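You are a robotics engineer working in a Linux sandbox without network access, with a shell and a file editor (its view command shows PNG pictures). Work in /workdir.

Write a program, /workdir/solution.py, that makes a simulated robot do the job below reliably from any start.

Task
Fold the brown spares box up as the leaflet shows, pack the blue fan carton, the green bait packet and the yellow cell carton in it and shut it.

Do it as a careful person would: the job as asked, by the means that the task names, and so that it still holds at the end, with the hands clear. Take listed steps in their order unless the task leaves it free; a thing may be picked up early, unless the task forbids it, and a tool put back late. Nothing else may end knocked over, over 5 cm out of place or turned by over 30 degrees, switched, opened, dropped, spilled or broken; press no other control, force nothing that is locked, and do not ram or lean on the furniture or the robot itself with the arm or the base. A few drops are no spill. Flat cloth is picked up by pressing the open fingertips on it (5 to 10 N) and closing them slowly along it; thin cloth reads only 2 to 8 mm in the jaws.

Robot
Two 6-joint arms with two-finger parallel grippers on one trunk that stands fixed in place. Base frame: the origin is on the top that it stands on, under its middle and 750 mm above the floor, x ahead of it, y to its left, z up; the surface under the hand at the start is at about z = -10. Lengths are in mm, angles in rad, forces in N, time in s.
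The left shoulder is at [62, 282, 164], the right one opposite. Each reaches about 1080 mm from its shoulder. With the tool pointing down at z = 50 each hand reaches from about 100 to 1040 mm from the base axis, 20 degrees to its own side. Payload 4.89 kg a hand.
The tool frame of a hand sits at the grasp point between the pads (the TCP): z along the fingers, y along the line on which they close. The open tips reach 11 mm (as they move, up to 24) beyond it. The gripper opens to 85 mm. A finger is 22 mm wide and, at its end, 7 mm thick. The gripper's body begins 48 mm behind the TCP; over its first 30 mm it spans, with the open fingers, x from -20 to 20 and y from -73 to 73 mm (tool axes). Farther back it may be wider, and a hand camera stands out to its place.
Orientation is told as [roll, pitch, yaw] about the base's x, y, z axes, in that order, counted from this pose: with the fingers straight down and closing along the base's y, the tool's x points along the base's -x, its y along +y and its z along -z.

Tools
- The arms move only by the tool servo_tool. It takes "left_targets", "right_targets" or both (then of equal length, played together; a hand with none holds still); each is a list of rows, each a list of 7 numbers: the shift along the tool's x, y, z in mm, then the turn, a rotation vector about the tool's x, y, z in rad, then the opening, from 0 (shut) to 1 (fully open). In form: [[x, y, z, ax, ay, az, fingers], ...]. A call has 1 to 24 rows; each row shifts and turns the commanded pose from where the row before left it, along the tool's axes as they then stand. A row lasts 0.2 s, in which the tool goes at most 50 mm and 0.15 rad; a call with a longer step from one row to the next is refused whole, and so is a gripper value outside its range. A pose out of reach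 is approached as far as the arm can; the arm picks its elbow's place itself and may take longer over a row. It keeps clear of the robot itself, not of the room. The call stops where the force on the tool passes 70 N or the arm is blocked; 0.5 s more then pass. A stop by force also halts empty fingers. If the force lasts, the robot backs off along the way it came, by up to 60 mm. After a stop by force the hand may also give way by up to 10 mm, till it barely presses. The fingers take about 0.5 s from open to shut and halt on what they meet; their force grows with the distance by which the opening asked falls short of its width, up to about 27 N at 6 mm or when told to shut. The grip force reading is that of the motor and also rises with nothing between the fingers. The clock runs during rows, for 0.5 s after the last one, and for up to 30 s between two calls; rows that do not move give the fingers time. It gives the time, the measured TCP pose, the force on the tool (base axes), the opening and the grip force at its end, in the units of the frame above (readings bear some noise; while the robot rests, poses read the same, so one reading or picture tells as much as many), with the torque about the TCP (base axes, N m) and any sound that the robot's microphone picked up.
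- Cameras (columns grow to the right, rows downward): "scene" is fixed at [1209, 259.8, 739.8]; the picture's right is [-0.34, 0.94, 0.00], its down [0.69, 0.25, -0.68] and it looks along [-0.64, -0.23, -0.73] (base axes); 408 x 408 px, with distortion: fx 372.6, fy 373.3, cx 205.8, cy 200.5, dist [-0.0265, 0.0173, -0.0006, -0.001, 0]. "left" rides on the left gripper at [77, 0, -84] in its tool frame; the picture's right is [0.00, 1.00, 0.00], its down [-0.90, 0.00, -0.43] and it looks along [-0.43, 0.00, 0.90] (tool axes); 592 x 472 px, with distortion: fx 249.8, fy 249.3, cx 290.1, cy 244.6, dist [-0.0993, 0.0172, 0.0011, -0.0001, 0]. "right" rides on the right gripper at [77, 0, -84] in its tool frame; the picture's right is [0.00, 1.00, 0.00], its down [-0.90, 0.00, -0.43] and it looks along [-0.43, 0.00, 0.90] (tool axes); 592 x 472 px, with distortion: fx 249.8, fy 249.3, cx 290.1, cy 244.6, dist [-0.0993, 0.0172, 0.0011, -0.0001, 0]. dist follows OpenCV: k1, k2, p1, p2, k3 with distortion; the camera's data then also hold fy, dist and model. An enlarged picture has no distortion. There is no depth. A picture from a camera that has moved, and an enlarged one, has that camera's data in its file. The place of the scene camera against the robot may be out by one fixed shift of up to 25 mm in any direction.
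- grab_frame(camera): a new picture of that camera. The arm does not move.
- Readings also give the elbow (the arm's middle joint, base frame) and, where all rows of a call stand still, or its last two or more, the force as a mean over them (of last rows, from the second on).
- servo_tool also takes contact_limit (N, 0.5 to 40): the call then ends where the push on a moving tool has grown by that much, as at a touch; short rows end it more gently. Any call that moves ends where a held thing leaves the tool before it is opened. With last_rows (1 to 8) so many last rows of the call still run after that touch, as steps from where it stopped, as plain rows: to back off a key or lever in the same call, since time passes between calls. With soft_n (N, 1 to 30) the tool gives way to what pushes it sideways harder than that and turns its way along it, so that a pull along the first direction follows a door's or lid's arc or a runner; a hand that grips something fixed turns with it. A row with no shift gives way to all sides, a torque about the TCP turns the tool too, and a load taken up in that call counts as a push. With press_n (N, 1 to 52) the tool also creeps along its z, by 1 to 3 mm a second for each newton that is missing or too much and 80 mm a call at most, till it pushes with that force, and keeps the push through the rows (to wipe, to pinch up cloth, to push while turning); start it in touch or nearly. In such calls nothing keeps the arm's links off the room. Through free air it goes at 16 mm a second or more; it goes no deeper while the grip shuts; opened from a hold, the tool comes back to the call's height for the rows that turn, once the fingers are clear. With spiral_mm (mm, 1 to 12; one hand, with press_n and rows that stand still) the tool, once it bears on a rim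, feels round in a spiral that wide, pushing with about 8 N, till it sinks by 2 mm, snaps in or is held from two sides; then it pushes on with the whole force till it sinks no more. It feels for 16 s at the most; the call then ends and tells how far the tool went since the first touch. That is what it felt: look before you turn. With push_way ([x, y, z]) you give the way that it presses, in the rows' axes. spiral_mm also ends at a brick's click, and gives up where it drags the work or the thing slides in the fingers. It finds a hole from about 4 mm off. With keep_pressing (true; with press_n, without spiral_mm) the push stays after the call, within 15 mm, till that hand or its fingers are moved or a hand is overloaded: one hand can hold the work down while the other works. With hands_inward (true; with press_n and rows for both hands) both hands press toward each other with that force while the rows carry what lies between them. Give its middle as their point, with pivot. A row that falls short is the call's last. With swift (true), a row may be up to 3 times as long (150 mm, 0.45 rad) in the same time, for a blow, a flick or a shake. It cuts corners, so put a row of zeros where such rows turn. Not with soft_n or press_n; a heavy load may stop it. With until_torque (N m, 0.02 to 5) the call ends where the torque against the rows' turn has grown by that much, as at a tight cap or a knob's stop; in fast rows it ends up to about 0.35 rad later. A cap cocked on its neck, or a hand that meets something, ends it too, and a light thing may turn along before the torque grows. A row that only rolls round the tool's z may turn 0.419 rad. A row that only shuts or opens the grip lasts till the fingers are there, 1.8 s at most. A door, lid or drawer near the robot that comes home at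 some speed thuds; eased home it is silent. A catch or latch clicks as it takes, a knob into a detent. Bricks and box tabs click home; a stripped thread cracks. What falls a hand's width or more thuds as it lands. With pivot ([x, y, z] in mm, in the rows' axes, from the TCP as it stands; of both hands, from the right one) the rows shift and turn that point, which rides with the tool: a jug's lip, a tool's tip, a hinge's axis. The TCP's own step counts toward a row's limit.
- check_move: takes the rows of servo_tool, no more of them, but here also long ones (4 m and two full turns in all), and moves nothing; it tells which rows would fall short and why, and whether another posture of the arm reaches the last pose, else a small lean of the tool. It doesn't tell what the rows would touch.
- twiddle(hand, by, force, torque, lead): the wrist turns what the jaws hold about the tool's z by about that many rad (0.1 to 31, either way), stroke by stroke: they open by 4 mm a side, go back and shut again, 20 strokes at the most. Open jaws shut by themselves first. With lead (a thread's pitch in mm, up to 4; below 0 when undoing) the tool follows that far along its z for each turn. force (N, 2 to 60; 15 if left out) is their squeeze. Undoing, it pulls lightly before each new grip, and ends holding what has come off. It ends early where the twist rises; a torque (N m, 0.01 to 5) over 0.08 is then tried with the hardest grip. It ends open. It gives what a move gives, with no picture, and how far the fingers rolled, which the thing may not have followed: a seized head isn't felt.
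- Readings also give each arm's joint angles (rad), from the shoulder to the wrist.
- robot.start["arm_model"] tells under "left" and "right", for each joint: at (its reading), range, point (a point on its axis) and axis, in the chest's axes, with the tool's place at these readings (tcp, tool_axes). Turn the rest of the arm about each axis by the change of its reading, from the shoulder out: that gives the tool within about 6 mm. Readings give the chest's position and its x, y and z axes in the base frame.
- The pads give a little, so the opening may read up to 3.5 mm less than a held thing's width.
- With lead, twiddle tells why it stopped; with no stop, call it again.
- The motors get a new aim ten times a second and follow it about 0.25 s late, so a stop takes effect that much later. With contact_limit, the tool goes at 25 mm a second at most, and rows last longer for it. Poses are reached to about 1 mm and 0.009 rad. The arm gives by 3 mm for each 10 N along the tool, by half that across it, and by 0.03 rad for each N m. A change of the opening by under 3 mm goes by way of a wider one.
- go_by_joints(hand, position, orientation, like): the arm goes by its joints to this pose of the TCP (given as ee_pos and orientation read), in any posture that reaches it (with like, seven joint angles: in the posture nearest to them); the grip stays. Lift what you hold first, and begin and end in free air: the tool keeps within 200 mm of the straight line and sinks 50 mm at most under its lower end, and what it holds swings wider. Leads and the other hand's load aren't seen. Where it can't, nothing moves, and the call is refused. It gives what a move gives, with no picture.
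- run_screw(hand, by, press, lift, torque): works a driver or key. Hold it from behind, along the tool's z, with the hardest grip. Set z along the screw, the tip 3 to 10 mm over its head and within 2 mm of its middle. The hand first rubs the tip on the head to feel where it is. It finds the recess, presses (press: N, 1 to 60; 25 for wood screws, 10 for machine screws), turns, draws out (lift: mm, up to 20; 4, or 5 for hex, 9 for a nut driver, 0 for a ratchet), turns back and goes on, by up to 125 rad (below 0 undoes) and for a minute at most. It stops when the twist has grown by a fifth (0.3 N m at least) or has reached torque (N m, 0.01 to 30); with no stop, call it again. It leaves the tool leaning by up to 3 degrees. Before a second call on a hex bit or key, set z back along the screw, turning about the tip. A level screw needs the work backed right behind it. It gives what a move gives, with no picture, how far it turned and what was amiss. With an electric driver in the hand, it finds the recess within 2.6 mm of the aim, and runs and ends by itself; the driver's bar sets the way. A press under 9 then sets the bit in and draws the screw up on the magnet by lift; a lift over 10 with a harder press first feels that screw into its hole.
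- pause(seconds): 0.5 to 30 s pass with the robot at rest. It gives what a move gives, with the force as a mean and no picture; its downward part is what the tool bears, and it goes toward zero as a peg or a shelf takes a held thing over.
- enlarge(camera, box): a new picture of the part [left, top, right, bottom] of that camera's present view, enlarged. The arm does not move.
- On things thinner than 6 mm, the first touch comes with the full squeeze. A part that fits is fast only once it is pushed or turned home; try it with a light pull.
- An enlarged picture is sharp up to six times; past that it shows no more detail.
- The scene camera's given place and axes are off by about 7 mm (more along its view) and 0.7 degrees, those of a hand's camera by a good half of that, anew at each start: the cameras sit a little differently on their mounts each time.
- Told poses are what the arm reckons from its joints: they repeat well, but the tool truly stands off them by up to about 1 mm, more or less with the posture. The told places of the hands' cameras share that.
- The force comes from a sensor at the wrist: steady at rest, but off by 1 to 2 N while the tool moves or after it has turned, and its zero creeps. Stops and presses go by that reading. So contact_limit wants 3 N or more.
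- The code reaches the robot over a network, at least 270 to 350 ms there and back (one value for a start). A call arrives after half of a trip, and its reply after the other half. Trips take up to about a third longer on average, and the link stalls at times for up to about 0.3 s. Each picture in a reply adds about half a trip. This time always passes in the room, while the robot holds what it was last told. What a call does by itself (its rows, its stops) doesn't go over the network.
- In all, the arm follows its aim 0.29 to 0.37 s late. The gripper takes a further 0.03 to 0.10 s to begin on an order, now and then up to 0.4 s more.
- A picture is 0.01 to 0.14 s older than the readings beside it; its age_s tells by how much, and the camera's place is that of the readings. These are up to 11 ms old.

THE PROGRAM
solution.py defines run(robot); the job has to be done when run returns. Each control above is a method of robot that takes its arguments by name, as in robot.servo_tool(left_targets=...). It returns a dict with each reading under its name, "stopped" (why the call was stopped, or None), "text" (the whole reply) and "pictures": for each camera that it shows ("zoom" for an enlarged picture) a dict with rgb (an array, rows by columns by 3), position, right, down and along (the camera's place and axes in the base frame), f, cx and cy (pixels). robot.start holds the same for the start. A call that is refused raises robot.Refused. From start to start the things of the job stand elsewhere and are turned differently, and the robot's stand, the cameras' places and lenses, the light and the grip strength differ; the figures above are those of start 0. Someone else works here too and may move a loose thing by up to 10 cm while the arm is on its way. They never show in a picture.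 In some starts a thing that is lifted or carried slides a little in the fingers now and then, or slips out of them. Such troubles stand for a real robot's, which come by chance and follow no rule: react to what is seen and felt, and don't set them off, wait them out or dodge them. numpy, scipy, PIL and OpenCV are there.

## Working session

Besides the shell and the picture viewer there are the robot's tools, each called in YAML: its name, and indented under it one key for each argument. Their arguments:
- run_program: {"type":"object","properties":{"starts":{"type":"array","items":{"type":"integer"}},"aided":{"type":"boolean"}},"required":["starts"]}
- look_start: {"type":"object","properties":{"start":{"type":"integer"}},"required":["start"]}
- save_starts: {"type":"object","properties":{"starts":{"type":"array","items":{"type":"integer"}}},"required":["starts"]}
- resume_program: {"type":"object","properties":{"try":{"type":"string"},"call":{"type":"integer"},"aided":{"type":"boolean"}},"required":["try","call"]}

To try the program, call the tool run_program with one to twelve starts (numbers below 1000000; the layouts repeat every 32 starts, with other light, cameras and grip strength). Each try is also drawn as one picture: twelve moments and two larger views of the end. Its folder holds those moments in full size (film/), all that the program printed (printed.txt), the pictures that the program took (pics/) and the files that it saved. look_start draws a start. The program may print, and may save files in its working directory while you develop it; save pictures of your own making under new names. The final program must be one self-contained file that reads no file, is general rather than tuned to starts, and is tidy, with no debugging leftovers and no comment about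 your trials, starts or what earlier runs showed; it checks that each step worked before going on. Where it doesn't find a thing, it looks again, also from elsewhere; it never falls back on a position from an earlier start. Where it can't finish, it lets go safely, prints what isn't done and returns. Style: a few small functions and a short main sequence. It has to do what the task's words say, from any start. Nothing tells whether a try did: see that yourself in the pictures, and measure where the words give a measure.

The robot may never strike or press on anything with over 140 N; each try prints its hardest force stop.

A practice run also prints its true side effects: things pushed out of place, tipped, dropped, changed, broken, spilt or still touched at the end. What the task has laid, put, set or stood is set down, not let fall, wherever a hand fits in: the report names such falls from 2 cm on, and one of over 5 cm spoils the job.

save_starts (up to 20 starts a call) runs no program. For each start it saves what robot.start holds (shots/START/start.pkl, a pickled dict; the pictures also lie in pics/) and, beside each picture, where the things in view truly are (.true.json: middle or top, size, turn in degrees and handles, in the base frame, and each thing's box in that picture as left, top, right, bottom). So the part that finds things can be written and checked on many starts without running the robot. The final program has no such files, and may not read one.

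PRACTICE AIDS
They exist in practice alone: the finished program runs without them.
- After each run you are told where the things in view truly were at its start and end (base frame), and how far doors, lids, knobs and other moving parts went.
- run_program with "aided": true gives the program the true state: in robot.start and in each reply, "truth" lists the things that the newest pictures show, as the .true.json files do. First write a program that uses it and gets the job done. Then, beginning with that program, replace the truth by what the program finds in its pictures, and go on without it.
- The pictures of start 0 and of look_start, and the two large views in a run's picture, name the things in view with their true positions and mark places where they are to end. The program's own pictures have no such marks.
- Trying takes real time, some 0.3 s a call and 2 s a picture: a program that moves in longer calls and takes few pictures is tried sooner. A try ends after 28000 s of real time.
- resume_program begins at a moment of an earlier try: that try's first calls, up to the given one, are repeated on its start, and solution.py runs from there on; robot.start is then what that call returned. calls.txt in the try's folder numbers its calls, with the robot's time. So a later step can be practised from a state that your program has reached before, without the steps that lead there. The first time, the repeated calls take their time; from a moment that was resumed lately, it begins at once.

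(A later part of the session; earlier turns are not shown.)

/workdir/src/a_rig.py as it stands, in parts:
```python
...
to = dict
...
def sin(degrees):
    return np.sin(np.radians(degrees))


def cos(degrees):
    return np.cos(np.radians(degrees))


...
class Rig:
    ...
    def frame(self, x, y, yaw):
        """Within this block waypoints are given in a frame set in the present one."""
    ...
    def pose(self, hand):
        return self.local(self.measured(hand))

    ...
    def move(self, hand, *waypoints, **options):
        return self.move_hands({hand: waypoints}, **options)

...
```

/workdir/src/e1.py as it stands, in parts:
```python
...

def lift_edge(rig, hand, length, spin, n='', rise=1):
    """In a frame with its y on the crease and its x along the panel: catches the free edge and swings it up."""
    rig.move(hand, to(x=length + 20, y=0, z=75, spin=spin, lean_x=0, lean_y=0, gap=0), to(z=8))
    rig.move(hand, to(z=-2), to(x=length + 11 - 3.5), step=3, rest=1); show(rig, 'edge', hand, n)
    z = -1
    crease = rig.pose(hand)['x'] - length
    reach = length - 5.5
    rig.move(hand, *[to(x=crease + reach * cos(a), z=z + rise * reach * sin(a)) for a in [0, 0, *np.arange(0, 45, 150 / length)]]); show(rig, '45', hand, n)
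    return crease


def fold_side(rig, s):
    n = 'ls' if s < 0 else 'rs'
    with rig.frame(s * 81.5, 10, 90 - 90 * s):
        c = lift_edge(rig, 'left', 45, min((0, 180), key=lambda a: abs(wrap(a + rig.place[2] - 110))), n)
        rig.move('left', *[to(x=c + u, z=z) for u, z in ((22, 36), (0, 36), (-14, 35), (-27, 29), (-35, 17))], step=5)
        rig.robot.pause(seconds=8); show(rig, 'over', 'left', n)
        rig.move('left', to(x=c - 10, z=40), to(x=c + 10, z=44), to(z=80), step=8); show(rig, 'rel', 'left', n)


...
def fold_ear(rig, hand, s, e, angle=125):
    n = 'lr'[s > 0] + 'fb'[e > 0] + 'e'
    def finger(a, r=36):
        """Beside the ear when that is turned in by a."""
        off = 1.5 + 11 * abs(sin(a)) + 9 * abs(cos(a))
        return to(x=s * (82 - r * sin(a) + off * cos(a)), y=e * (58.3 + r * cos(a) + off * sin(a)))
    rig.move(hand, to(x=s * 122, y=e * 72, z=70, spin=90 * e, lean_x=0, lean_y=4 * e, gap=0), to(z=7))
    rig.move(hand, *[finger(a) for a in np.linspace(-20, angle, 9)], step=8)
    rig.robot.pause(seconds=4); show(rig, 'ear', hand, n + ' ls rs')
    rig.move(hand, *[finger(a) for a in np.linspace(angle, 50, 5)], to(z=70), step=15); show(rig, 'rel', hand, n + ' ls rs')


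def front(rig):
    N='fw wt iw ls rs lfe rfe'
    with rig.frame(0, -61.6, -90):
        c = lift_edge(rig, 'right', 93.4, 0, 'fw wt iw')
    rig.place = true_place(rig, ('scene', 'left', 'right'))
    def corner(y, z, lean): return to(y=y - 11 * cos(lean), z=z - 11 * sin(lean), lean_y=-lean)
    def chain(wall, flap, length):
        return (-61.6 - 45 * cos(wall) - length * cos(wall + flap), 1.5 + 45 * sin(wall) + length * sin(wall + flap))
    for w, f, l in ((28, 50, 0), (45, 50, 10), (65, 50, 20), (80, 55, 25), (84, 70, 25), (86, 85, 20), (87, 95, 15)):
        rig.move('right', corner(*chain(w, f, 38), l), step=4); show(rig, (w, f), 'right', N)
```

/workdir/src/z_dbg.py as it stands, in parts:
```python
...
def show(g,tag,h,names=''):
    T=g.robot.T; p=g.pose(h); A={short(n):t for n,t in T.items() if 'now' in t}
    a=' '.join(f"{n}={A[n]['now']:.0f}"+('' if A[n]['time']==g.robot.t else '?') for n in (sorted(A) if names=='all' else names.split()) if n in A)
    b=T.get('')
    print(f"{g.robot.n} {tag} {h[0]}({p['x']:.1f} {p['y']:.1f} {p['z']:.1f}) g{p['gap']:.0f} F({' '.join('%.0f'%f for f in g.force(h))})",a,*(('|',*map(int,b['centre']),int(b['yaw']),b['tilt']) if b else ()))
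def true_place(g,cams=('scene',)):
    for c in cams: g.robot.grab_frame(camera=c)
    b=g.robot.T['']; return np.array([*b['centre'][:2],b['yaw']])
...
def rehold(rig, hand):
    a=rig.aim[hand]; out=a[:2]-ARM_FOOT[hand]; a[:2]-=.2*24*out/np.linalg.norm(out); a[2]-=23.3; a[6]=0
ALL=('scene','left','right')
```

View /workdir/view/leaf.png

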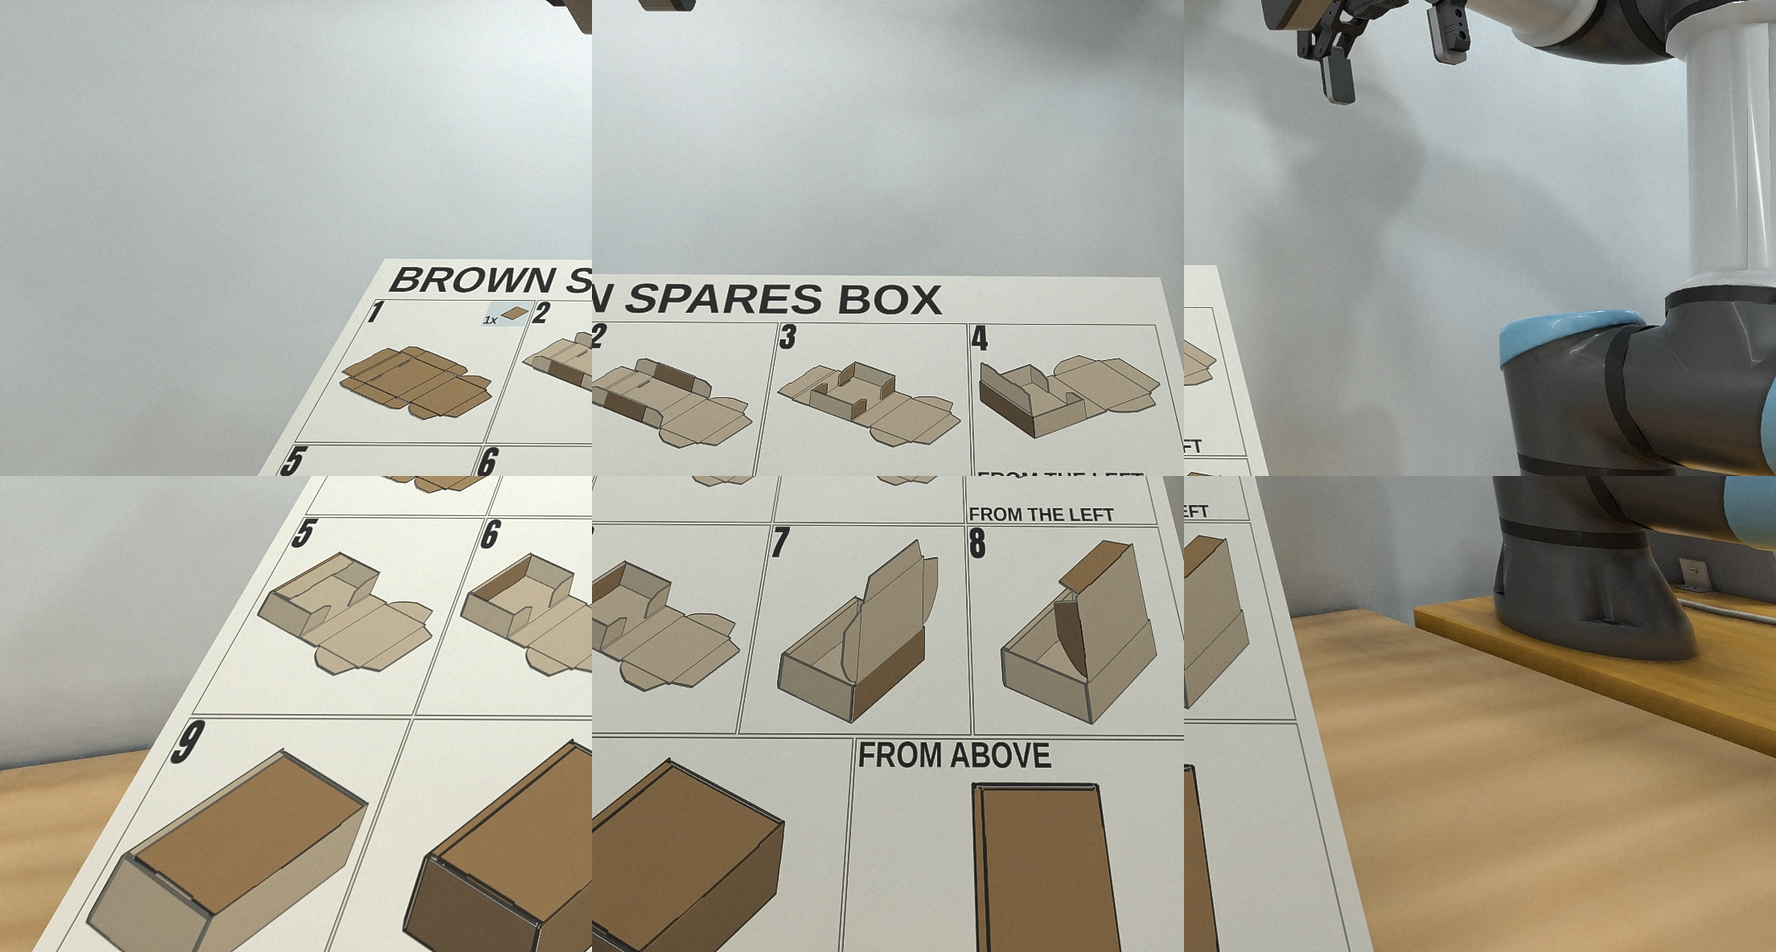

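```bash
cd /workdir && ls runs/028_start25 runs/028_start25/film; cat runs/028_start25/printed.txt; cat runs/024_start25/printed.txt | tail -40
```

```text
runs/028_start25:
calls.txt
film
film.png
pics
printed.txt
solution.py

runs/028_start25/film:
00_0s.png
01_21s.png
02_32s.png
03_58s.png
04_80s.png
05_90s.png
06_112s.png
07_130s.png
08_160s.png
09_185s.png
10_205s.png
11_224s.png
3 edge l(56.2 0.1 0.2) g0 F(7 0 2) rs=0 | 719 129 -8 -20 0
4 45 l(44.8 0.8 29.9) g0 F(11 2 4) rs=41 | 718 129 -8 -20 0
6 over l(-18.1 -0.2 24.4) g0 F(11 -1 9) rs=148 | 718 129 -9 -20 0
7 rel l(22.1 -0.1 78.8) g0 F(-0 0 -1) rs=88 | 718 129 -8 -19 0
10 ear l(44.5 51.4 6.8) g0 F(-0 2 -2) rbe=123 ls=88 rs=89 | 718 128 -8 -19 0
11 rel l(65.4 93.6 70.5) g0 F(-0 1 -3) rbe=71 ls=88 rs=87 | 718 128 -8 -19 0
14 ear l(-42.9 50.0 7.0) g0 F(-0 2 -2) lbe=120 ls=90 rs=87 | 718 128 -8 -19 0
15 rel l(-64.0 93.1 70.9) g0 F(-0 1 -2) lbe=69 ls=88 rs=87 | 718 128 -8 -19 0
19 hold l(1.1 31.9 7.6) g0 F(-1 -5 46)  | 717 127 -9 -20 0
23 ear r(43.9 -50.0 7.6) g0 F(2 -1 -1) rfe=122 ls=88 rs=89 | 717 127 -9 -20 0
24 rel r(65.9 -91.8 70.6) g0 F(2 0 -1) rfe=71 ls=88 rs=86 | 717 127 -9 -20 0
27 ear r(-42.7 -49.8 8.7) g0 F(2 -1 -0) lfe=123 ls=89 rs=86 | 717 128 -9 -19 0
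28 rel r(-63.1 -91.5 73.0) g0 F(2 0 -0) lfe=71 ls=87 rs=86 | 717 128 -9 -19 0
31 end l(3.3 34.3 7.7) g0 F(-1 -4 45) bw=1 fw=0 iw=-0 l=-0 lbe=69 lfe=71 llw=0? ls=87 rbe=71 rfe=70 rlw=0? rs=86 wt=-0 | 717 128 -9 -19 0
33 edge r(105.5 0.8 1.3) g0 F(15 1 3) fw=-0 wt=-0 iw=-0 | 718 128 -9 -19 0
35 45 r(72.4 0.8 64.4) g0 F(0 2 -0) fw=0 wt=2 iw=-2 | 718 129 -9 -19 0
39 (28, 50) r(0.7 -118.7 62.3) g0 F(2 -0 -0) fw=0 wt=2 iw=-2 ls=87 rs=86 lfe=71 rfe=70 | 718 129 -9 -19 0
40 (45, 50) r(1.0 -99.0 71.8) g0 F(2 -0 -0) fw=0 wt=2 iw=-2 ls=87 rs=86 lfe=71 rfe=70 | 718 129 -9 -19 0
41 (65, 50) r(0.9 -72.4 74.7) g0 F(2 1 -0) fw=0 wt=2 iw=-2 ls=87 rs=86 lfe=71 rfe=70 | 718 129 -9 -19 0
42 (80, 55) r(0.5 -50.7 69.9) g0 F(2 -0 -0) fw=0 wt=2 iw=-2 ls=87 rs=86 lfe=71 rfe=70 | 718 129 -9 -19 0
43 (84, 70) r(0.6 -40.1 59.6) g0 F(2 1 -0) fw=0 wt=2 iw=-2 ls=87 rs=86 lfe=71 rfe=70 | 718 129 -9 -19 0
44 (86, 85) r(0.4 -36.2 50.2) g0 F(2 1 -0) fw=0 wt=2 iw=-2 ls=87 rs=86 lfe=71 rfe=70 | 718 129 -9 -19 0
45 (87, 95) r(0.4 -35.1 43.9) g0 F(2 0 -0) fw=0 wt=2 iw=-2 ls=87 rs=86 lfe=71 rfe=70 | 718 129 -9 -19 0
4 end l(2.7 34.1 7.6) g0 F(-4 -3 51) bw=1 fw=0 iw=-0 l=-1 lbe=64 lfe=66 ls=76 rbe=67 rfe=66 rs=77 wt=-0 | 751 143 -9 0 0
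7 edge r(54.1 0.2 -0.1) g0 F(14 1 2) fw=0 wt=-0 iw=-0 | 751 143 -9 0 0
8 45 r(47.7 1.6 20.0) g0 F(24 1 6) fw=-0 wt=12 iw=14 | 752 145 -9 1 0
8 h l(-149.6 3.6 7.8) g0 F(-2 -3 50)  | 752 145 -9 1 0
9 65 r(21.7 0.8 28.5) g0 F(5 2 1) fw=5 wt=13 iw=55 ls=76 rs=77 lfe=66 rfe=66 | 752 145 -9 1 0
9 h l(-150.3 3.6 7.6) g0 F(-4 -3 50)  | 752 145 -9 1 0
13 (20, 72) r(-2.8 -120.2 51.9) g0 F(2 -3 -2) fw=26 wt=11 iw=52 ls=76 rs=77 lfe=66 rfe=66 | 752 145 -9 1 0
14 (45, 68) r(-3.0 -96.3 66.3) g0 F(3 -3 0) fw=51 wt=10 iw=47 ls=70 rs=71 lfe=72 rfe=73 | 752 145 -9 1 0
15 (65, 68) r(-3.1 -71.8 69.3) g0 F(3 -3 1) fw=72 wt=9 iw=46 ls=68 rs=69 lfe=82 rfe=82 | 752 145 -9 1 0
16 (76, 74) r(-3.4 -55.5 64.5) g0 F(3 -2 3) fw=83 wt=10 iw=50 ls=68 rs=69 lfe=90 rfe=89 | 752 145 -9 1 0
17 (78, 88) r(-3.3 -49.8 60.6) g0 F(-0 -1 10) fw=87 wt=11 iw=56 ls=70 rs=70 lfe=97 rfe=96 | 752 145 -9 1 0
18 spun r(-3.6 -48.2 59.7) g0 F(-2 -2 5) fw=94 wt=8 iw=46 ls=71 rs=71 lfe=102 rfe=102 | 752 145 -9 1 0
19 open r(-3.4 -62.7 53.0) g33 F(-2 -1 5) fw=94 wt=9 iw=47 ls=71 rs=71 lfe=102 rfe=102 | 752 145 -9 1 0
20 105 r(-3.2 -58.4 50.3) g38 F(-4 -3 13) fw=97 wt=13 iw=52 ls=72 rs=71 lfe=113 rfe=114 | 752 145 -9 1 0
21 120 r(-2.9 -55.9 52.2) g32 F(-6 -1 23) fw=97 wt=14 iw=54 ls=72 rs=71 lfe=114 rfe=115 | 752 145 -9 1 0
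22 135 r(-2.9 -54.3 53.8) g25 F(-8 1 34) fw=97 wt=16 iw=57 ls=73 rs=73 lfe=116 rfe=117 | 752 145 -9 1 0
23 150 r(-3.0 -52.3 53.8) g18 F(-6 9 39) fw=96 wt=16 iw=62 ls=75 rs=74 lfe=116 rfe=117 | 752 145 -9 1 0
24 163 r(-2.8 -54.3 54.4) g12 F(-7 10 47) fw=90 wt=16 iw=69 ls=75 rs=75 lfe=109 rfe=110 | 752 145 -9 1 0
25 173 r(-2.4 -60.4 54.4) g0 F(-10 -0 52) fw=78 wt=17 iw=76 ls=75 rs=75 lfe=94 rfe=96 | 752 145 -9 1 0
  ! 26 ['stopped in row 4 (right hand): the held thing left the tool; the commanded pose is now the measured one']
UNFINISHED stop
```

```bash
cd /workdir && python - <<'E'
import re
s=open('src/e1.py').read()
a=s.index('def lift_edge'); b=s.index('def fold_side')
s=s[:a]+'''def lift_edge(rig, hand, length, spin, n='', rise=1, bite=5.5, top=45):
    """In a frame with its y on the crease and its x along the panel: catches the free edge and swings it up."""
    rig.move(hand, to(x=length + 20, y=0, z=75, spin=spin, lean_x=0, lean_y=0, gap=0), to(z=8))
    rig.move(hand, to(z=-2), step=3, rest=1); show(rig, 'down', hand, n)
    rig.move(hand, to(x=length + 11 - 3.5, z=-4), step=3, rest=1); show(rig, 'edge', hand, n)
    z = -1
    crease = rig.pose(hand)['x'] - length
    reach = length - bite
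    arc = lambda a: to(x=crease + reach * cos(a), z=z + rise * reach * sin(a))
    rig.move(hand, arc(-170 / length), rest=1); show(rig, 'bite', hand, n)
    for k in range(5):
        rig.move(hand, arc(k*100 / length)); show(rig, 'a', hand, n)
    rig.move(hand, *[arc(a) for a in np.arange(500 / length, top, 150 / length)]); show(rig, '45', hand, n)
    return crease


'''+s[b:]
open('src/e1.py','w').write(s)
E
cat > src/run.py <<'E'
def main(rig):
    rehold(rig,'left'); rig.place = true_place(rig, ALL)
    front(rig)
E
cat src/a_rig.py src/z_dbg.py src/e1.py src/run.py > solution.py
```

```text
(no output)
```

resume_program:
  try: "028_start25"
  call: 60
  aided: true

```text
start 25: the program ran to its end; ended at 231 s after 24 calls; force stops 0; side effects: spares box is still touched; spares box inner is still touched; picture: runs/029_start25/film.png
truly, at the start (base frame, mm): brown spares box middle [703.0, 31.0, -8.0], turned -90.0 degrees; blue fan carton middle [313.0, -34.0, 11.0], turned -82.0 degrees; brown spares box inside top [704.0, 31.0, -7.0], turned -90.0 degrees; green bait packet middle [397.0, -18.0, 11.0], turned -79.0 degrees; yellow cell carton middle [480.0, -2.0, 12.0], turned -76.0 degrees; brown spares box right front ear middle [615.0, -73.0, -8.0], turned to -0.0 degrees (shut 90.0, open 0.0); brown spares box left front ear middle [616.0, 135.0, -8.0], turned to -0.0 degrees (shut 90.0, open 0.0); narrow parts board middle [397.0, -18.0, -4.0], turned -79.0 degrees; brown spares box left side middle [703.0, 135.0, -8.0], turned to -0.0 degrees (shut 90.0, open 0.0); brown spares box right side middle [702.0, -73.0, -8.0], turned to -0.0 degrees (shut 90.0, open 0.0); brown spares box inner wall middle [567.0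, 31.0, -8.0], turned to 0.0 degrees (shut 90.0, open 0.0); brown spares box wall top middle [592.0, 31.0, -8.0], turned to -0.0 degrees (shut 90.0, open 0.0); brown spares box front wall middle [618.0, 31.0, -8.0], turned to -0.0 degrees (shut 90.0, open 0.0); box leaflet middle [864.0, -276.0, 123.0], turned 174.0 degrees; brown spares box left back ear middle [787.0, 135.0, -8.0], turned to 0.0 degrees (shut 90.0, open 0.0); brown spares box right back ear middle [786.0, -73.0, -8.0], turned to 0.0 degrees (shut 90.0, open 0.0)
truly, at the end (base frame, mm): brown spares box middle [718.0, 130.0, -9.0], turned -20.0 degrees; blue fan carton middle [313.0, -34.0, 11.0], turned -82.0 degrees; brown spares box inside top [719.0, 131.0, -7.0], turned -20.0 degrees; green bait packet middle [397.0, -18.0, 11.0], turned -79.0 degrees; yellow cell carton middle [480.0, -2.0, 12.0], turned -76.0 degrees; brown spares box inner wall middle [706.0, 96.0, 32.0], turned to 9.8 degrees (shut 90.0, open 0.0); brown spares box wall top middle [698.0, 72.0, 36.0], turned to 95.1 degrees (shut 90.0, open 0.0); brown spares box back wall middle [747.0, 209.0, -8.0], turned to 1.2 degrees (shut 90.0, open 0.0); brown spares box front wall middle [697.0, 70.0, 14.0], turned to 86.0 degrees (shut 90.0, open 0.0); brown spares box right back ear middle [795.0, 173.0, 14.0], turned to 71.0 degrees (shut 90.0, open 0.0); brown spares box left back ear middle [686.0, 213.0, 14.0], turned to 69.1 degrees (shut 90.0, open 0.0); brown spares box right front ear middle [749.0, 57.0, 14.0], turned to 89.3 degrees (shut 90.0, open 0.0); brown spares box left front ear middle [649.0, 92.0, 14.0], turned to 89.3 degrees (shut 90.0, open 0.0); brown spares box right side middle [795.0, 103.0, 14.0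], turned to 89.6 degrees (shut 90.0, open 0.0); brown spares box left side middle [642.0, 157.0, 14.0], turned to 89.6 degrees (shut 90.0, open 0.0); brown spares box lid middle [773.0, 284.0, -7.0], turned to -0.1 degrees (shut 90.0, open 0.0)
truly, parts that move: brown spares box right front ear turns from 90 (shut) to 0 (open) degrees: -0 at the start, -35.8 to 122.3 on the way, 89.3 at the end; brown spares box left front ear turns from 90 (shut) to 0 (open) degrees: -0 at the start, -18 to 122.6 on the way, 89.3 at the end; brown spares box left side turns from 90 (shut) to 0 (open) degrees: -0 at the start, -0 to 90.4 on the way, 89.6 at the end; brown spares box right side turns from 90 (shut) to 0 (open) degrees: -0 at the start, -0 to 148.4 on the way, 89.6 at the end; brown spares box inner wall turns from 90 (shut) to 0 (open) degrees: 0 at the start, 0 to 13.9 on the way, 9.8 at the end; brown spares box wall top turns from 90 (shut) to 0 (open) degrees: -0 at the start, -0 to 95.1 on the way, 95.1 at the end; brown spares box front wall turns from 90 (shut) to 0 (open) degrees: -0 at the start, -0 to 86 on the way, 86 at the end; brown spares box left back ear turns from 90 (shut) to 0 (open) degrees: 0 at the start, 0 to 69.1 on the way, 69.1 at the end
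5 down r(113.2 0.2 -0.3) g0 F(1 1 5) fw=0 wt=-0 iw=-0 | 717 128 -9 -19 0
6 edge r(105.6 0.5 -0.1) g0 F(17 -1 12) fw=0 wt=-0 iw=-0 | 718 128 -9 -19 0
7 bite r(105.2 0.6 -0.1) g0 F(17 -1 11) fw=0 wt=-0 iw=-0 | 718 128 -9 -19 0
8 a r(105.0 0.8 0.2) g0 F(15 1 5) fw=0 wt=-0 iw=-0 | 718 129 -9 -19 0
9 a r(104.6 0.9 0.3) g0 F(14 2 1) fw=0 wt=-0 iw=-0 | 718 129 -9 -19 0
10 a r(104.3 0.9 0.5) g0 F(11 4 -1) fw=1 wt=-0 iw=-0 | 718 129 -9 -19 0
11 a r(104.1 0.8 2.3) g0 F(11 4 -1) fw=2 wt=0 iw=-0 | 718 129 -9 -19 0
12 a r(104.0 0.6 3.8) g0 F(11 3 -1) fw=2 wt=0 iw=0 | 718 129 -9 -20 0
14 45 r(76.7 0.8 59.6) g0 F(5 3 1) fw=22 wt=26 iw=14 | 718 130 -9 -20 0
18 (28, 50) r(2.8 -121.1 59.5) g0 F(3 -3 0) fw=22 wt=50 iw=14 ls=85 rs=84 lfe=71 rfe=71 | 718 130 -9 -20 0
19 (45, 50) r(2.3 -101.3 69.7) g0 F(2 -2 -0) fw=41 wt=50 iw=10 ls=80 rs=79 lfe=75 rfe=74 | 718 130 -9 -20 0
20 (65, 50) r(2.2 -75.0 74.3) g0 F(1 -1 0) fw=62 wt=49 iw=9 ls=76 rs=76 lfe=81 rfe=81 | 718 130 -9 -20 0
21 (80, 55) r(2.3 -52.6 69.4) g0 F(3 -1 1) fw=77 wt=52 iw=9 ls=76 rs=76 lfe=86 rfe=86 | 718 130 -9 -20 0
22 (84, 70) r(2.1 -42.2 60.9) g0 F(2 -0 4) fw=83 wt=60 iw=12 ls=80 rs=80 lfe=94 rfe=94 | 718 130 -9 -20 0
23 (86, 85) r(2.1 -37.7 52.5) g0 F(1 0 7) fw=85 wt=84 iw=10 ls=88 rs=88 lfe=91 rfe=91 | 718 130 -9 -20 0
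24 (87, 95) r(2.1 -36.1 48.0) g0 F(2 -0 9) fw=86 wt=95 iw=10 ls=90 rs=90 lfe=89 rfe=89 | 718 130 -9 -20 0
```

```bash
cd /workdir && python - <<'E'
s=open('src/e1.py').read()
a=s.index('def lift_edge'); b=s.index('def fold_side')
s=s[:a]+'''def lift_edge(rig, hand, length, spin, n='', rise=1, bite=5.5, top=45):
    """In a frame with its y on the crease and its x along the panel: catches the free edge and swings it up."""
    rig.move(hand, to(x=length + 20, y=0, z=75, spin=spin, lean_x=0, lean_y=0, gap=0), to(z=8))
    rig.move(hand, to(z=-2), to(x=length + 11 - 3.5, z=-4), step=3, rest=1); show(rig, 'edge', hand, n)
    z = -1
    crease = rig.pose(hand)['x'] - length
    reach = length - bite
    arc = lambda a: to(x=crease + reach * cos(a), z=z + rise * reach * sin(a))
    rig.move(hand, *[arc(a) for a in np.arange(-170 / length, top, 150 / length)]); show(rig, '45', hand, n)
    return crease


'''+s[b:]
a=s.index('def front'); b=s.index('def main')
s=s[:a]+'''def front(rig):
    N='fw wt iw ls rs lfe rfe'
    with rig.frame(0, -61.6, -90):
        c = lift_edge(rig, 'right', 93.4, 0, 'fw wt iw')
    rig.place = true_place(rig, ('scene', 'left', 'right'))
    for w in (to(y=-121, z=58), to(y=-100, z=66, spin=180), to(y=-75, z=70), to(y=-55, z=66), to(y=-45, z=57), to(y=-42, z=43)):
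        rig.move('right', w, step=6); show(rig, '', 'right', N)
    for w in (to(y=-44, gap=20), to(y=-46, gap=40), to(y=-45, z=36, gap=38), to(y=-46, z=28, gap=35), to(y=-49, z=22, gap=28), to(y=-53, z=16, gap=20), to(y=-56, z=12, gap=14), to(y=-58.3, gap=0)):
        rig.move('right', w, step=3); show(rig, '', 'right', N)
    rig.place = true_place(rig, ('scene', 'left', 'right'))


'''
open('src/e1.py','w').write(s)
E
cat src/a_rig.py src/z_dbg.py src/e1.py src/run.py > solution.py; tail -5 src/e1.py
```

```text
    def corner(y, z, lean): return to(y=y - 11 * cos(lean), z=z - 11 * sin(lean), lean_y=-lean)
    def chain(wall, flap, length):
        return (-61.6 - 45 * cos(wall) - length * cos(wall + flap), 1.5 + 45 * sin(wall) + length * sin(wall + flap))
    for w, f, l in ((28, 50, 0), (45, 50, 10), (65, 50, 20), (80, 55, 25), (84, 70, 25), (86, 85, 20), (87, 95, 15)):
        rig.move('right', corner(*chain(w, f, 38), l), step=4); show(rig, (w, f), 'right', N)Traceback (most recent call last):
  File "<stdin>", line 16, in <module>
ValueError: substring not found
```

resume_program:
  try: "028_start25"
  call: 60
  aided: true

```text
start 25: the program ran to its end; ended at 231 s after 24 calls; force stops 0; side effects: spares box is still touched; spares box inner is still touched; picture: runs/030_start25/film.png
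truly, at the start (base frame, mm): brown spares box middle [703.0, 31.0, -8.0], turned -90.0 degrees; blue fan carton middle [313.0, -34.0, 11.0], turned -82.0 degrees; brown spares box inside top [704.0, 31.0, -7.0], turned -90.0 degrees; green bait packet middle [397.0, -18.0, 11.0], turned -79.0 degrees; yellow cell carton middle [480.0, -2.0, 12.0], turned -76.0 degrees; brown spares box right front ear middle [615.0, -73.0, -8.0], turned to -0.0 degrees (shut 90.0, open 0.0); brown spares box left front ear middle [616.0, 135.0, -8.0], turned to -0.0 degrees (shut 90.0, open 0.0); narrow parts board middle [397.0, -18.0, -4.0], turned -79.0 degrees; brown spares box left side middle [703.0, 135.0, -8.0], turned to -0.0 degrees (shut 90.0, open 0.0); brown spares box right side middle [702.0, -73.0, -8.0], turned to -0.0 degrees (shut 90.0, open 0.0); brown spares box inner wall middle [567.0, 31.0, -8.0], turned to 0.0 degrees (shut 90.0, open 0.0); brown spares box wall top middle [592.0, 31.0, -8.0], turned to -0.0 degrees (shut 90.0, open 0.0); brown spares box front wall middle [618.0, 31.0, -8.0], turned to -0.0 degrees (shut 90.0, open 0.0); box leaflet middle [864.0, -276.0, 123.0], turned 174.0 degrees; brown spares box left back ear middle [787.0, 135.0, -8.0], turned to 0.0 degrees (shut 90.0, open 0.0); brown spares box right back ear middle [786.0, -73.0, -8.0], turned to 0.0 degrees (shut 90.0, open 0.0)
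truly, at the end (base frame, mm): brown spares box middle [719.0, 130.0, -9.0], turned -20.0 degrees; blue fan carton middle [313.0, -34.0, 11.0], turned -82.0 degrees; brown spares box inside top [719.0, 131.0, -7.0], turned -20.0 degrees; green bait packet middle [397.0, -18.0, 11.0], turned -79.0 degrees; yellow cell carton middle [480.0, -2.0, 12.0], turned -76.0 degrees; brown spares box inner wall middle [708.0, 100.0, 45.0], turned to 15.1 degrees (shut 90.0, open 0.0); brown spares box wall top middle [700.0, 77.0, 38.0], turned to 57.6 degrees (shut 90.0, open 0.0); brown spares box back wall middle [747.0, 209.0, -8.0], turned to 1.2 degrees (shut 90.0, open 0.0); brown spares box front wall middle [698.0, 73.0, 14.0], turned to 92.6 degrees (shut 90.0, open 0.0); brown spares box right back ear middle [798.0, 172.0, 17.0], turned to 71.0 degrees (shut 90.0, open 0.0); brown spares box left back ear middle [683.0, 214.0, 17.0], turned to 69.1 degrees (shut 90.0, open 0.0); brown spares box right front ear middle [756.0, 63.0, 18.0], turned to 106.1 degrees (shut 90.0, open 0.0); brown spares box left front ear middle [647.0, 102.0, 18.0], turned to 106.1 degrees (shut 90.0, open 0.0); brown spares box right side middle [799.0, 102.0, 14.0], turned to 81.4 degrees (shut 90.0, open 0.0); brown spares box left side middle [639.0, 158.0, 14.0], turned to 81.4 degrees (shut 90.0, open 0.0); brown spares box lid middle [773.0, 284.0, -7.0], turned to -0.1 degrees (shut 90.0, open 0.0)
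truly, parts that move: brown spares box right front ear turns from 90 (shut) to 0 (open) degrees: -0 at the start, -0 to 106.1 on the way, 106.1 at the end; brown spares box left front ear turns from 90 (shut) to 0 (open) degrees: -0 at the start, -0 to 106.1 on the way, 106.1 at the end; brown spares box left side turns from 90 (shut) to 0 (open) degrees: -0 at the start, -0 to 86.7 on the way, 81.4 at the end; brown spares box right side turns from 90 (shut) to 0 (open) degrees: -0 at the start, -0 to 86.5 on the way, 81.4 at the end; brown spares box inner wall turns from 90 (shut) to 0 (open) degrees: 0 at the start, 0 to 15.6 on the way, 15.1 at the end; brown spares box wall top turns from 90 (shut) to 0 (open) degrees: -0 at the start, -0 to 57.6 on the way, 57.6 at the end; brown spares box front wall turns from 90 (shut) to 0 (open) degrees: -0 at the start, -0 to 92.6 on the way, 92.6 at the end; brown spares box left back ear turns from 90 (shut) to 0 (open) degrees: 0 at the start, 0 to 69.1 on the way, 69.1 at the end
5 down r(113.2 0.2 -0.4) g0 F(1 1 5) fw=0 wt=-0 iw=-0 | 717 128 -9 -19 0
6 edge r(105.7 0.7 -0.2) g0 F(17 -1 12) fw=0 wt=-0 iw=-0 | 718 128 -9 -19 0
7 bite r(105.3 0.8 -0.2) g0 F(17 -1 12) fw=0 wt=-0 iw=-0 | 718 128 -9 -19 0
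8 a r(105.0 1.2 -0.0) g0 F(15 1 5) fw=0 wt=-0 iw=-0 | 718 129 -9 -19 0
9 a r(104.7 1.2 0.1) g0 F(14 2 1) fw=0 wt=-0 iw=-0 | 718 129 -9 -19 0
10 a r(104.3 1.1 0.4) g0 F(11 4 -1) fw=1 wt=-0 iw=-0 | 718 129 -9 -19 0
11 a r(104.0 1.1 2.7) g0 F(11 3 -1) fw=2 wt=0 iw=0 | 718 129 -9 -19 0
12 a r(103.9 0.8 4.3) g0 F(11 3 -1) fw=2 wt=1 iw=0 | 718 129 -9 -19 0
14 45 r(77.4 0.8 60.2) g0 F(5 3 1) fw=24 wt=22 iw=14 | 718 130 -9 -20 0
18 (28, 50) r(2.4 -121.0 60.0) g0 F(2 -3 1) fw=25 wt=46 iw=13 ls=84 rs=84 lfe=72 rfe=71 | 718 130 -9 -20 0
19 (45, 50) r(1.9 -101.8 69.7) g0 F(3 -2 0) fw=44 wt=45 iw=10 ls=79 rs=79 lfe=76 rfe=75 | 718 130 -9 -20 0
20 (65, 50) r(2.2 -75.3 73.3) g0 F(1 -1 1) fw=65 wt=44 iw=9 ls=76 rs=76 lfe=82 rfe=82 | 718 130 -9 -20 0
21 (80, 55) r(2.4 -52.7 69.2) g0 F(2 -1 2) fw=83 wt=42 iw=9 ls=76 rs=76 lfe=90 rfe=90 | 718 130 -9 -20 0
22 (84, 70) r(2.2 -42.3 60.9) g0 F(2 -1 4) fw=92 wt=46 iw=10 ls=79 rs=79 lfe=102 rfe=102 | 718 130 -9 -20 0
23 (86, 85) r(2.5 -39.8 56.2) g0 F(0 -7 15) fw=93 wt=54 iw=14 ls=80 rs=80 lfe=105 rfe=105 | 718 130 -9 -20 0
24 (87, 95) r(2.2 -39.2 54.6) g0 F(-1 -11 22) fw=93 wt=57 iw=16 ls=81 rs=81 lfe=106 rfe=106 | 719 130 -9 -20 0
```

```bash
cd /workdir && cat > ed.py <<'E'
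import re,sys
def put(path,text):
    """replace top-level defs in path by those in text (append if new)"""
    s=open(path).read()
    for blk in re.split(r'\n(?=(?:def|class) )','\n'+text.strip('\n'))[1:]:
        name=re.match(r'(?:def|class) (\w+)',blk).group(1)
        m=re.search(r'^(?:def|class) '+name+r'\b.*?(?=^\S|\Z)(?<=\n)',s,re.S|re.M) 
        m=re.search(r'^(?:def|class) '+name+r'\b[^\n]*\n(?:[ \t][^\n]*\n|\n)*',s,re.M)
        blk=blk.rstrip('\n')+'\n\n\n'
        s=s[:m.start()]+blk+s[m.end():] if m else s.rstrip('\n')+'\n\n\n'+blk
    open(path,'w').write(s)
if __name__=='__main__': put(sys.argv[1],sys.stdin.read())
E
cat > mk.sh <<'E'
#!/bin/sh
cd /workdir && cat src/a_rig.py src/z_dbg.py src/e1.py src/${1:-run}.py > solution.py && python -m py_compile solution.py && echo built
E
chmod +x mk.sh
python ed.py src/e1.py <<'E'
def lift_edge(rig, hand, length, spin, n='', rise=1, bite=5.5, top=45):
    """In a frame with its y on the crease and its x along the panel: catches the free edge and swings it up."""
    rig.move(hand, to(x=length + 20, y=0, z=75, spin=spin, lean_x=0, lean_y=0, gap=0), to(z=8))
    rig.move(hand, to(z=-2), to(x=length + 11 - 3.5, z=-4), step=3, rest=1); show(rig, 'edge', hand, n)
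    z = -1
    crease = rig.pose(hand)['x'] - length
    reach = length - bite
    arc = lambda a: to(x=crease + reach * cos(a), z=z + rise * reach * sin(a))
    rig.move(hand, *[arc(a) for a in np.arange(-170 / length, top, 150 / length)]); show(rig, 'top', hand, n)
    return crease

def front(rig):
    N='fw wt iw ls rs lfe rfe'
    with rig.frame(0, -61.6, -90):
        c = lift_edge(rig, 'right', 93.4, 0, 'fw wt iw', top=27)
        rig.robot.grab_frame(camera='right')
        for u, z in ((74, 48), (66, 52), (55, 51), (45, 46)):
            rig.move('right', to(x=c + u + 11, z=z), step=4); show(rig, '', 'right', N)
        for a in (60, 75, 90, 105, 115):
            rig.move('right', to(x=c + 62 * cos(a) + 11, z=1.5 + 62 * sin(a)), step=4); show(rig, a, 'right', N)
        for u, z in ((-30, 50), (-30, 42)):
            rig.move('right', to(x=c + u + 11, z=z), step=4); show(rig, '', 'right', N)
E
cat > src/run.py <<'E'
def main(rig):
    rehold(rig,'left'); rig.place = true_place(rig)
    for s in (1, -1): fold_ear(rig, 'right', s, -1, 150)
    rig.place = true_place(rig, ALL)
    front(rig)
E
./mk.sh; sed -n 48,56p runs/028_start25/calls.txt | cut -c1-150
```

```text
built
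48 152.0 s servo_tool
49 153.9 s servo_tool
50 156.6 s servo_tool
51 159.8 s servo_tool
52 160.2 s grab_frame
53 163.1 s servo_tool
54 168.0 s servo_tool
55 172.9 s pause
56 176.8 s servo_tool
```

resume_program:
  try: "028_start25"
  call: 51
  aided: true

```text
start 25: the program ran to its end; ended at 227 s after 27 calls; force stops 0; side effects: spares box is still touched; picture: runs/031_start25/film.png
truly, at the start (base frame, mm): brown spares box middle [703.0, 31.0, -8.0], turned -90.0 degrees; blue fan carton middle [313.0, -34.0, 11.0], turned -82.0 degrees; brown spares box inside top [704.0, 31.0, -7.0], turned -90.0 degrees; green bait packet middle [397.0, -18.0, 11.0], turned -79.0 degrees; yellow cell carton middle [480.0, -2.0, 12.0], turned -76.0 degrees; brown spares box right front ear middle [615.0, -73.0, -8.0], turned to -0.0 degrees (shut 90.0, open 0.0); brown spares box left front ear middle [616.0, 135.0, -8.0], turned to -0.0 degrees (shut 90.0, open 0.0); narrow parts board middle [397.0, -18.0, -4.0], turned -79.0 degrees; brown spares box left side middle [703.0, 135.0, -8.0], turned to -0.0 degrees (shut 90.0, open 0.0); brown spares box right side middle [702.0, -73.0, -8.0], turned to -0.0 degrees (shut 90.0, open 0.0); brown spares box inner wall middle [567.0, 31.0, -8.0], turned to 0.0 degrees (shut 90.0, open 0.0); brown spares box wall top middle [592.0, 31.0, -8.0], turned to -0.0 degrees (shut 90.0, open 0.0); brown spares box front wall middle [618.0, 31.0, -8.0], turned to -0.0 degrees (shut 90.0, open 0.0); box leaflet middle [864.0, -276.0, 123.0], turned 174.0 degrees; brown spares box left back ear middle [787.0, 135.0, -8.0], turned to 0.0 degrees (shut 90.0, open 0.0); brown spares box right back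 ear middle [786.0, -73.0, -8.0], turned to 0.0 degrees (shut 90.0, open 0.0)
truly, at the end (base frame, mm): brown spares box middle [718.0, 129.0, -9.0], turned -19.0 degrees; blue fan carton middle [313.0, -34.0, 11.0], turned -82.0 degrees; brown spares box inside top [719.0, 131.0, -7.0], turned -19.0 degrees; green bait packet middle [397.0, -18.0, 11.0], turned -79.0 degrees; yellow cell carton middle [480.0, -2.0, 12.0], turned -76.0 degrees; brown spares box back wall middle [746.0, 209.0, -8.0], turned to 1.2 degrees (shut 90.0, open 0.0); brown spares box right back ear middle [799.0, 171.0, 18.0], turned to 71.0 degrees (shut 90.0, open 0.0); brown spares box left back ear middle [682.0, 213.0, 17.0], turned to 69.1 degrees (shut 90.0, open 0.0); brown spares box left front ear middle [645.0, 92.0, 18.0], turned to 87.0 degrees (shut 90.0, open 0.0); brown spares box right front ear middle [753.0, 53.0, 19.0], turned to 86.2 degrees (shut 90.0, open 0.0); brown spares box front wall middle [690.0, 50.0, -8.0], turned to 0.5 degrees (shut 90.0, open 0.0); brown spares box wall top middle [682.0, 25.0, -8.0], turned to -0.3 degrees (shut 90.0, open 0.0); brown spares box right side middle [799.0, 101.0, 14.0], turned to 78.6 degrees (shut 90.0, open 0.0); brown spares box left side middle [638.0, 157.0, 14.0], turned to 80.5 degrees (shut 90.0, open 0.0); brown spares box inner wall middle [673.0, 1.0, -8.0], turned to -0.3 degrees (shut 90.0, open 0.0); brown spares box lid middle [772.0, 283.0, -7.0], turned to -0.2 degrees (shut 90.0, open 0.0)
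truly, parts that move: brown spares box right front ear turns from 90 (shut) to 0 (open) degrees: -0 at the start, -35.8 to 148.4 on the way, 86.2 at the end; brown spares box left front ear turns from 90 (shut) to 0 (open) degrees: -0 at the start, -18 to 149.8 on the way, 87 at the end; brown spares box left side turns from 90 (shut) to 0 (open) degrees: -0 at the start, -0 to 90.4 on the way, 80.5 at the end; brown spares box right side turns from 90 (shut) to 0 (open) degrees: -0 at the start, -0 to 148.4 on the way, 78.6 at the end; brown spares box inner wall turns from 90 (shut) to 0 (open) degrees: 0 at the start, -0.3 to 13.7 on the way, -0.3 at the end; brown spares box wall top turns from 90 (shut) to 0 (open) degrees: -0 at the start, -0.3 to 14.7 on the way, -0.3 at the end; brown spares box front wall turns from 90 (shut) to 0 (open) degrees: -0 at the start, -0 to 9.7 on the way, 0.5 at the end; brown spares box left back ear turns from 90 (shut) to 0 (open) degrees: 0 at the start, 0 to 69.1 on the way, 69.1 at the end
4 ear r(50.5 -34.5 5.7) g0 F(2 -0 -0) rfe=148 ls=88 rs=85 | 717 127 -9 -20 0
5 rel r(64.0 -93.7 68.5) g0 F(2 0 -1) rfe=86 ls=88 rs=79 | 717 127 -9 -20 0
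8 ear r(-50.8 -34.2 6.5) g0 F(2 -1 -0) lfe=149 ls=84 rs=79 | 717 128 -9 -19 0
9 rel r(-64.4 -93.1 69.6) g0 F(2 -0 -1) lfe=87 ls=80 rs=79 | 717 128 -9 -19 0
14 edge r(105.5 0.1 -0.1) g0 F(17 -1 12) fw=0 wt=-0 iw=-0 | 718 128 -9 -19 0
15 top r(94.7 0.8 36.2) g0 F(9 2 2) fw=10 wt=15 iw=14 | 718 129 -9 -19 0
17  r(97.0 -0.1 47.9) g0 F(-0 2 -1) fw=0 wt=-0 iw=-0 ls=80 rs=79 lfe=87 rfe=86 | 718 129 -9 -19 0
18  r(88.6 -0.1 51.5) g0 F(-0 2 -1) fw=0 wt=-0 iw=-0 ls=80 rs=79 lfe=87 rfe=86 | 718 129 -9 -19 0
19  r(77.7 -0.0 50.9) g0 F(0 2 0) fw=0 wt=-0 iw=-0 ls=80 rs=79 lfe=87 rfe=86 | 718 129 -9 -19 0
20  r(67.9 -0.4 45.7) g0 F(0 2 -0) fw=0 wt=-0 iw=-0 ls=80 rs=79 lfe=87 rfe=86 | 718 129 -9 -19 0
21 60 r(53.8 -0.1 54.7) g0 F(0 2 -0) fw=0 wt=-0 iw=-0 ls=80 rs=79 lfe=87 rfe=86 | 718 129 -9 -19 0
22 75 r(38.5 -0.1 60.5) g0 F(0 2 -1) fw=0 wt=-0 iw=-0 ls=80 rs=79 lfe=87 rfe=86 | 718 129 -9 -19 0
23 90 r(22.5 -0.1 62.4) g0 F(0 2 -0) fw=0 wt=-0 iw=-0 ls=80 rs=79 lfe=87 rfe=86 | 718 129 -9 -19 0
24 105 r(6.8 -0.3 60.5) g0 F(0 2 -0) fw=0 wt=-0 iw=-0 ls=80 rs=79 lfe=87 rfe=86 | 718 129 -9 -19 0
25 115 r(-3.7 0.0 57.1) g0 F(0 2 -0) fw=0 wt=-0 iw=-0 ls=80 rs=79 lfe=87 rfe=86 | 718 129 -9 -19 0
26  r(-7.6 0.5 48.8) g0 F(0 2 -0) fw=0 wt=-0 iw=-0 ls=80 rs=79 lfe=87 rfe=86 | 718 129 -9 -19 0
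27  r(-7.5 0.2 41.2) g0 F(-0 2 -0) fw=0 wt=-0 iw=-0 ls=80 rs=79 lfe=87 rfe=86 | 718 129 -9 -19 0
```

```bash
cd /workdir && sed -i 's/c + u + 11/c + u/; s/cos(a) + 11, z=1.5/cos(a), z=1.5/; s/spin=90 \* e, lean_x=0, lean_y=4 \* e/spin=90 * e, lean_x=-12 * s, lean_y=4 * e/' src/e1.py && ./mk.sh
```

```text
built
```

resume_program:
  try: "028_start25"
  call: 51
  aided: true

```text
start 25: the program ran to its end; ended at 227 s after 27 calls; force stops 0; side effects: spares box is still touched; picture: runs/032_start25/film.png
truly, at the start (base frame, mm): brown spares box middle [703.0, 31.0, -8.0], turned -90.0 degrees; blue fan carton middle [313.0, -34.0, 11.0], turned -82.0 degrees; brown spares box inside top [704.0, 31.0, -7.0], turned -90.0 degrees; green bait packet middle [397.0, -18.0, 11.0], turned -79.0 degrees; yellow cell carton middle [480.0, -2.0, 12.0], turned -76.0 degrees; brown spares box right front ear middle [615.0, -73.0, -8.0], turned to -0.0 degrees (shut 90.0, open 0.0); brown spares box left front ear middle [616.0, 135.0, -8.0], turned to -0.0 degrees (shut 90.0, open 0.0); narrow parts board middle [397.0, -18.0, -4.0], turned -79.0 degrees; brown spares box left side middle [703.0, 135.0, -8.0], turned to -0.0 degrees (shut 90.0, open 0.0); brown spares box right side middle [702.0, -73.0, -8.0], turned to -0.0 degrees (shut 90.0, open 0.0); brown spares box inner wall middle [567.0, 31.0, -8.0], turned to 0.0 degrees (shut 90.0, open 0.0); brown spares box wall top middle [592.0, 31.0, -8.0], turned to -0.0 degrees (shut 90.0, open 0.0); brown spares box front wall middle [618.0, 31.0, -8.0], turned to -0.0 degrees (shut 90.0, open 0.0); box leaflet middle [864.0, -276.0, 123.0], turned 174.0 degrees; brown spares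 box left back ear middle [787.0, 135.0, -8.0], turned to 0.0 degrees (shut 90.0, open 0.0); brown spares box right back ear middle [786.0, -73.0, -8.0], turned to 0.0 degrees (shut 90.0, open 0.0)
truly, at the end (base frame, mm): brown spares box middle [718.0, 129.0, -9.0], turned -20.0 degrees; blue fan carton middle [313.0, -34.0, 11.0], turned -82.0 degrees; brown spares box inside top [719.0, 131.0, -7.0], turned -20.0 degrees; green bait packet middle [397.0, -18.0, 11.0], turned -79.0 degrees; yellow cell carton middle [480.0, -2.0, 12.0], turned -76.0 degrees; brown spares box back wall middle [746.0, 209.0, -8.0], turned to 1.1 degrees (shut 90.0, open 0.0); brown spares box right back ear middle [799.0, 171.0, 18.0], turned to 70.9 degrees (shut 90.0, open 0.0); brown spares box left back ear middle [684.0, 213.0, 16.0], turned to 69.0 degrees (shut 90.0, open 0.0); brown spares box front wall middle [690.0, 51.0, -2.0], turned to 17.7 degrees (shut 90.0, open 0.0); brown spares box left front ear middle [646.0, 91.0, 17.0], turned to 85.1 degrees (shut 90.0, open 0.0); brown spares box right front ear middle [752.0, 53.0, 19.0], turned to 84.9 degrees (shut 90.0, open 0.0); brown spares box inner wall middle [679.0, 20.0, 32.0], turned to 0.2 degrees (shut 90.0, open 0.0); brown spares box wall top middle [683.0, 30.0, 9.0], turned to 48.7 degrees (shut 90.0, open 0.0); brown spares box right side middle [799.0, 101.0, 14.0], turned to 78.8 degrees (shut 90.0, open 0.0); brown spares box left side middle [639.0, 157.0, 14.0], turned to 84.3 degrees (shut 90.0, open 0.0); brown spares box lid middle [773.0, 283.0, -7.0], turned to -0.2 degrees (shut 90.0, open 0.0)
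truly, parts that move: brown spares box right front ear turns from 90 (shut) to 0 (open) degrees: -0 at the start, -16.6 to 145.2 on the way, 84.9 at the end; brown spares box left front ear turns from 90 (shut) to 0 (open) degrees: -0 at the start, -17.9 to 147.2 on the way, 85.1 at the end; brown spares box left side turns from 90 (shut) to 0 (open) degrees: -0 at the start, -0 to 87.7 on the way, 84.3 at the end; brown spares box right side turns from 90 (shut) to 0 (open) degrees: -0 at the start, -0 to 87.3 on the way, 78.8 at the end; brown spares box inner wall turns from 90 (shut) to 0 (open) degrees: 0 at the start, 0 to 14.3 on the way, 0.2 at the end; brown spares box wall top turns from 90 (shut) to 0 (open) degrees: -0 at the start, -0 to 88.2 on the way, 48.7 at the end; brown spares box front wall turns from 90 (shut) to 0 (open) degrees: -0 at the start, -0.1 to 41.1 on the way, 17.7 at the end; brown spares box left back ear turns from 90 (shut) to 0 (open) degrees: 0 at the start, 0 to 69.1 on the way, 69 at the end
4 ear r(51.2 -34.4 4.9) g0 F(2 1 -0) rfe=145 ls=88 rs=84 | 717 127 -9 -20 0
5 rel r(64.5 -93.5 67.3) g0 F(3 1 -1) rfe=85 ls=88 rs=79 | 717 127 -9 -20 0
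8 ear r(-51.3 -34.4 4.9) g0 F(2 -1 -0) lfe=146 ls=86 rs=79 | 717 128 -9 -20 0
9 rel r(-64.7 -92.6 68.5) g0 F(2 -1 -1) lfe=85 ls=84 rs=79 | 717 128 -9 -20 0
14 edge r(105.6 1.1 -0.1) g0 F(18 0 13) fw=-0 wt=-0 iw=0 | 717 128 -9 -19 0
15 top r(94.6 1.1 35.5) g0 F(9 2 2) fw=7 wt=18 iw=14 | 718 129 -9 -20 0
17  r(87.8 0.8 46.9) g0 F(6 3 1) fw=13 wt=22 iw=14 ls=84 rs=79 lfe=85 rfe=85 | 718 129 -9 -20 0
18  r(79.3 0.9 51.4) g0 F(5 3 2) fw=9 wt=39 iw=14 ls=84 rs=79 lfe=85 rfe=85 | 718 129 -9 -20 0
19  r(67.3 0.9 50.7) g0 F(4 2 2) fw=2 wt=62 iw=14 ls=84 rs=79 lfe=85 rfe=85 | 718 129 -9 -20 0
20  r(57.2 0.3 44.6) g0 F(3 3 1) fw=8 wt=71 iw=10 ls=84 rs=79 lfe=85 rfe=85 | 718 129 -9 -20 0
21 60 r(43.8 -0.1 52.6) g0 F(3 3 -1) fw=19 wt=77 iw=10 ls=84 rs=79 lfe=85 rfe=85 | 718 129 -9 -20 0
22 75 r(28.2 0.4 58.7) g0 F(3 1 -0) fw=32 wt=82 iw=10 ls=84 rs=79 lfe=85 rfe=85 | 718 129 -9 -20 0
23 90 r(12.1 -0.1 61.3) g0 F(2 2 0) fw=41 wt=88 iw=10 ls=84 rs=79 lfe=85 rfe=85 | 718 129 -9 -20 0
24 105 r(-4.3 0.4 58.8) g0 F(-0 2 -1) fw=18 wt=49 iw=0 ls=84 rs=79 lfe=85 rfe=85 | 718 129 -9 -20 0
25 115 r(-14.4 0.1 55.5) g0 F(-0 2 -0) fw=18 wt=49 iw=0 ls=84 rs=79 lfe=85 rfe=85 | 718 129 -9 -20 0
26  r(-18.2 0.2 47.3) g0 F(-0 2 -0) fw=18 wt=49 iw=0 ls=84 rs=79 lfe=85 rfe=85 | 718 129 -9 -20 0
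27  r(-18.0 0.4 40.0) g0 F(-0 2 -0) fw=18 wt=49 iw=0 ls=84 rs=79 lfe=85 rfe=85 | 718 129 -9 -20 0
```

```bash
cd /workdir && python ed.py src/e1.py <<'E'
def front(rig, dz=0):
    N='fw wt iw ls rs lfe rfe'
    with rig.frame(0, -61.6, -90):
        c = lift_edge(rig, 'right', 93.4, 0, 'fw wt iw', top=36)
        rig.robot.grab_frame(camera='right')
        for u, z in ((62, 57), (53, 56), (45, 51), (30, 60), (15, 65), (0, 66), (-15, 63), (-27, 56), (-31, 49), (-31, 43)):
            rig.move('right', to(x=c + u, z=z + dz), step=4); show(rig, '', 'right', N)
    for w in (to(spin=180), to(y=-44, gap=20), to(y=-46, gap=40), to(y=-45, z=36, gap=38), to(y=-46, z=28, gap=35), to(y=-49, z=22, gap=28), to(y=-53, z=16, gap=20), to(y=-56, z=12, gap=14), to(y=-58.3, gap=0)):
        rig.move('right', w, step=3); show(rig, '', 'right', N)
    rig.place = true_place(rig, ALL)
E
sed -i 's/-1, 150)/-1, 140)/' src/run.py; ./mk.sh
```

```text
built
```

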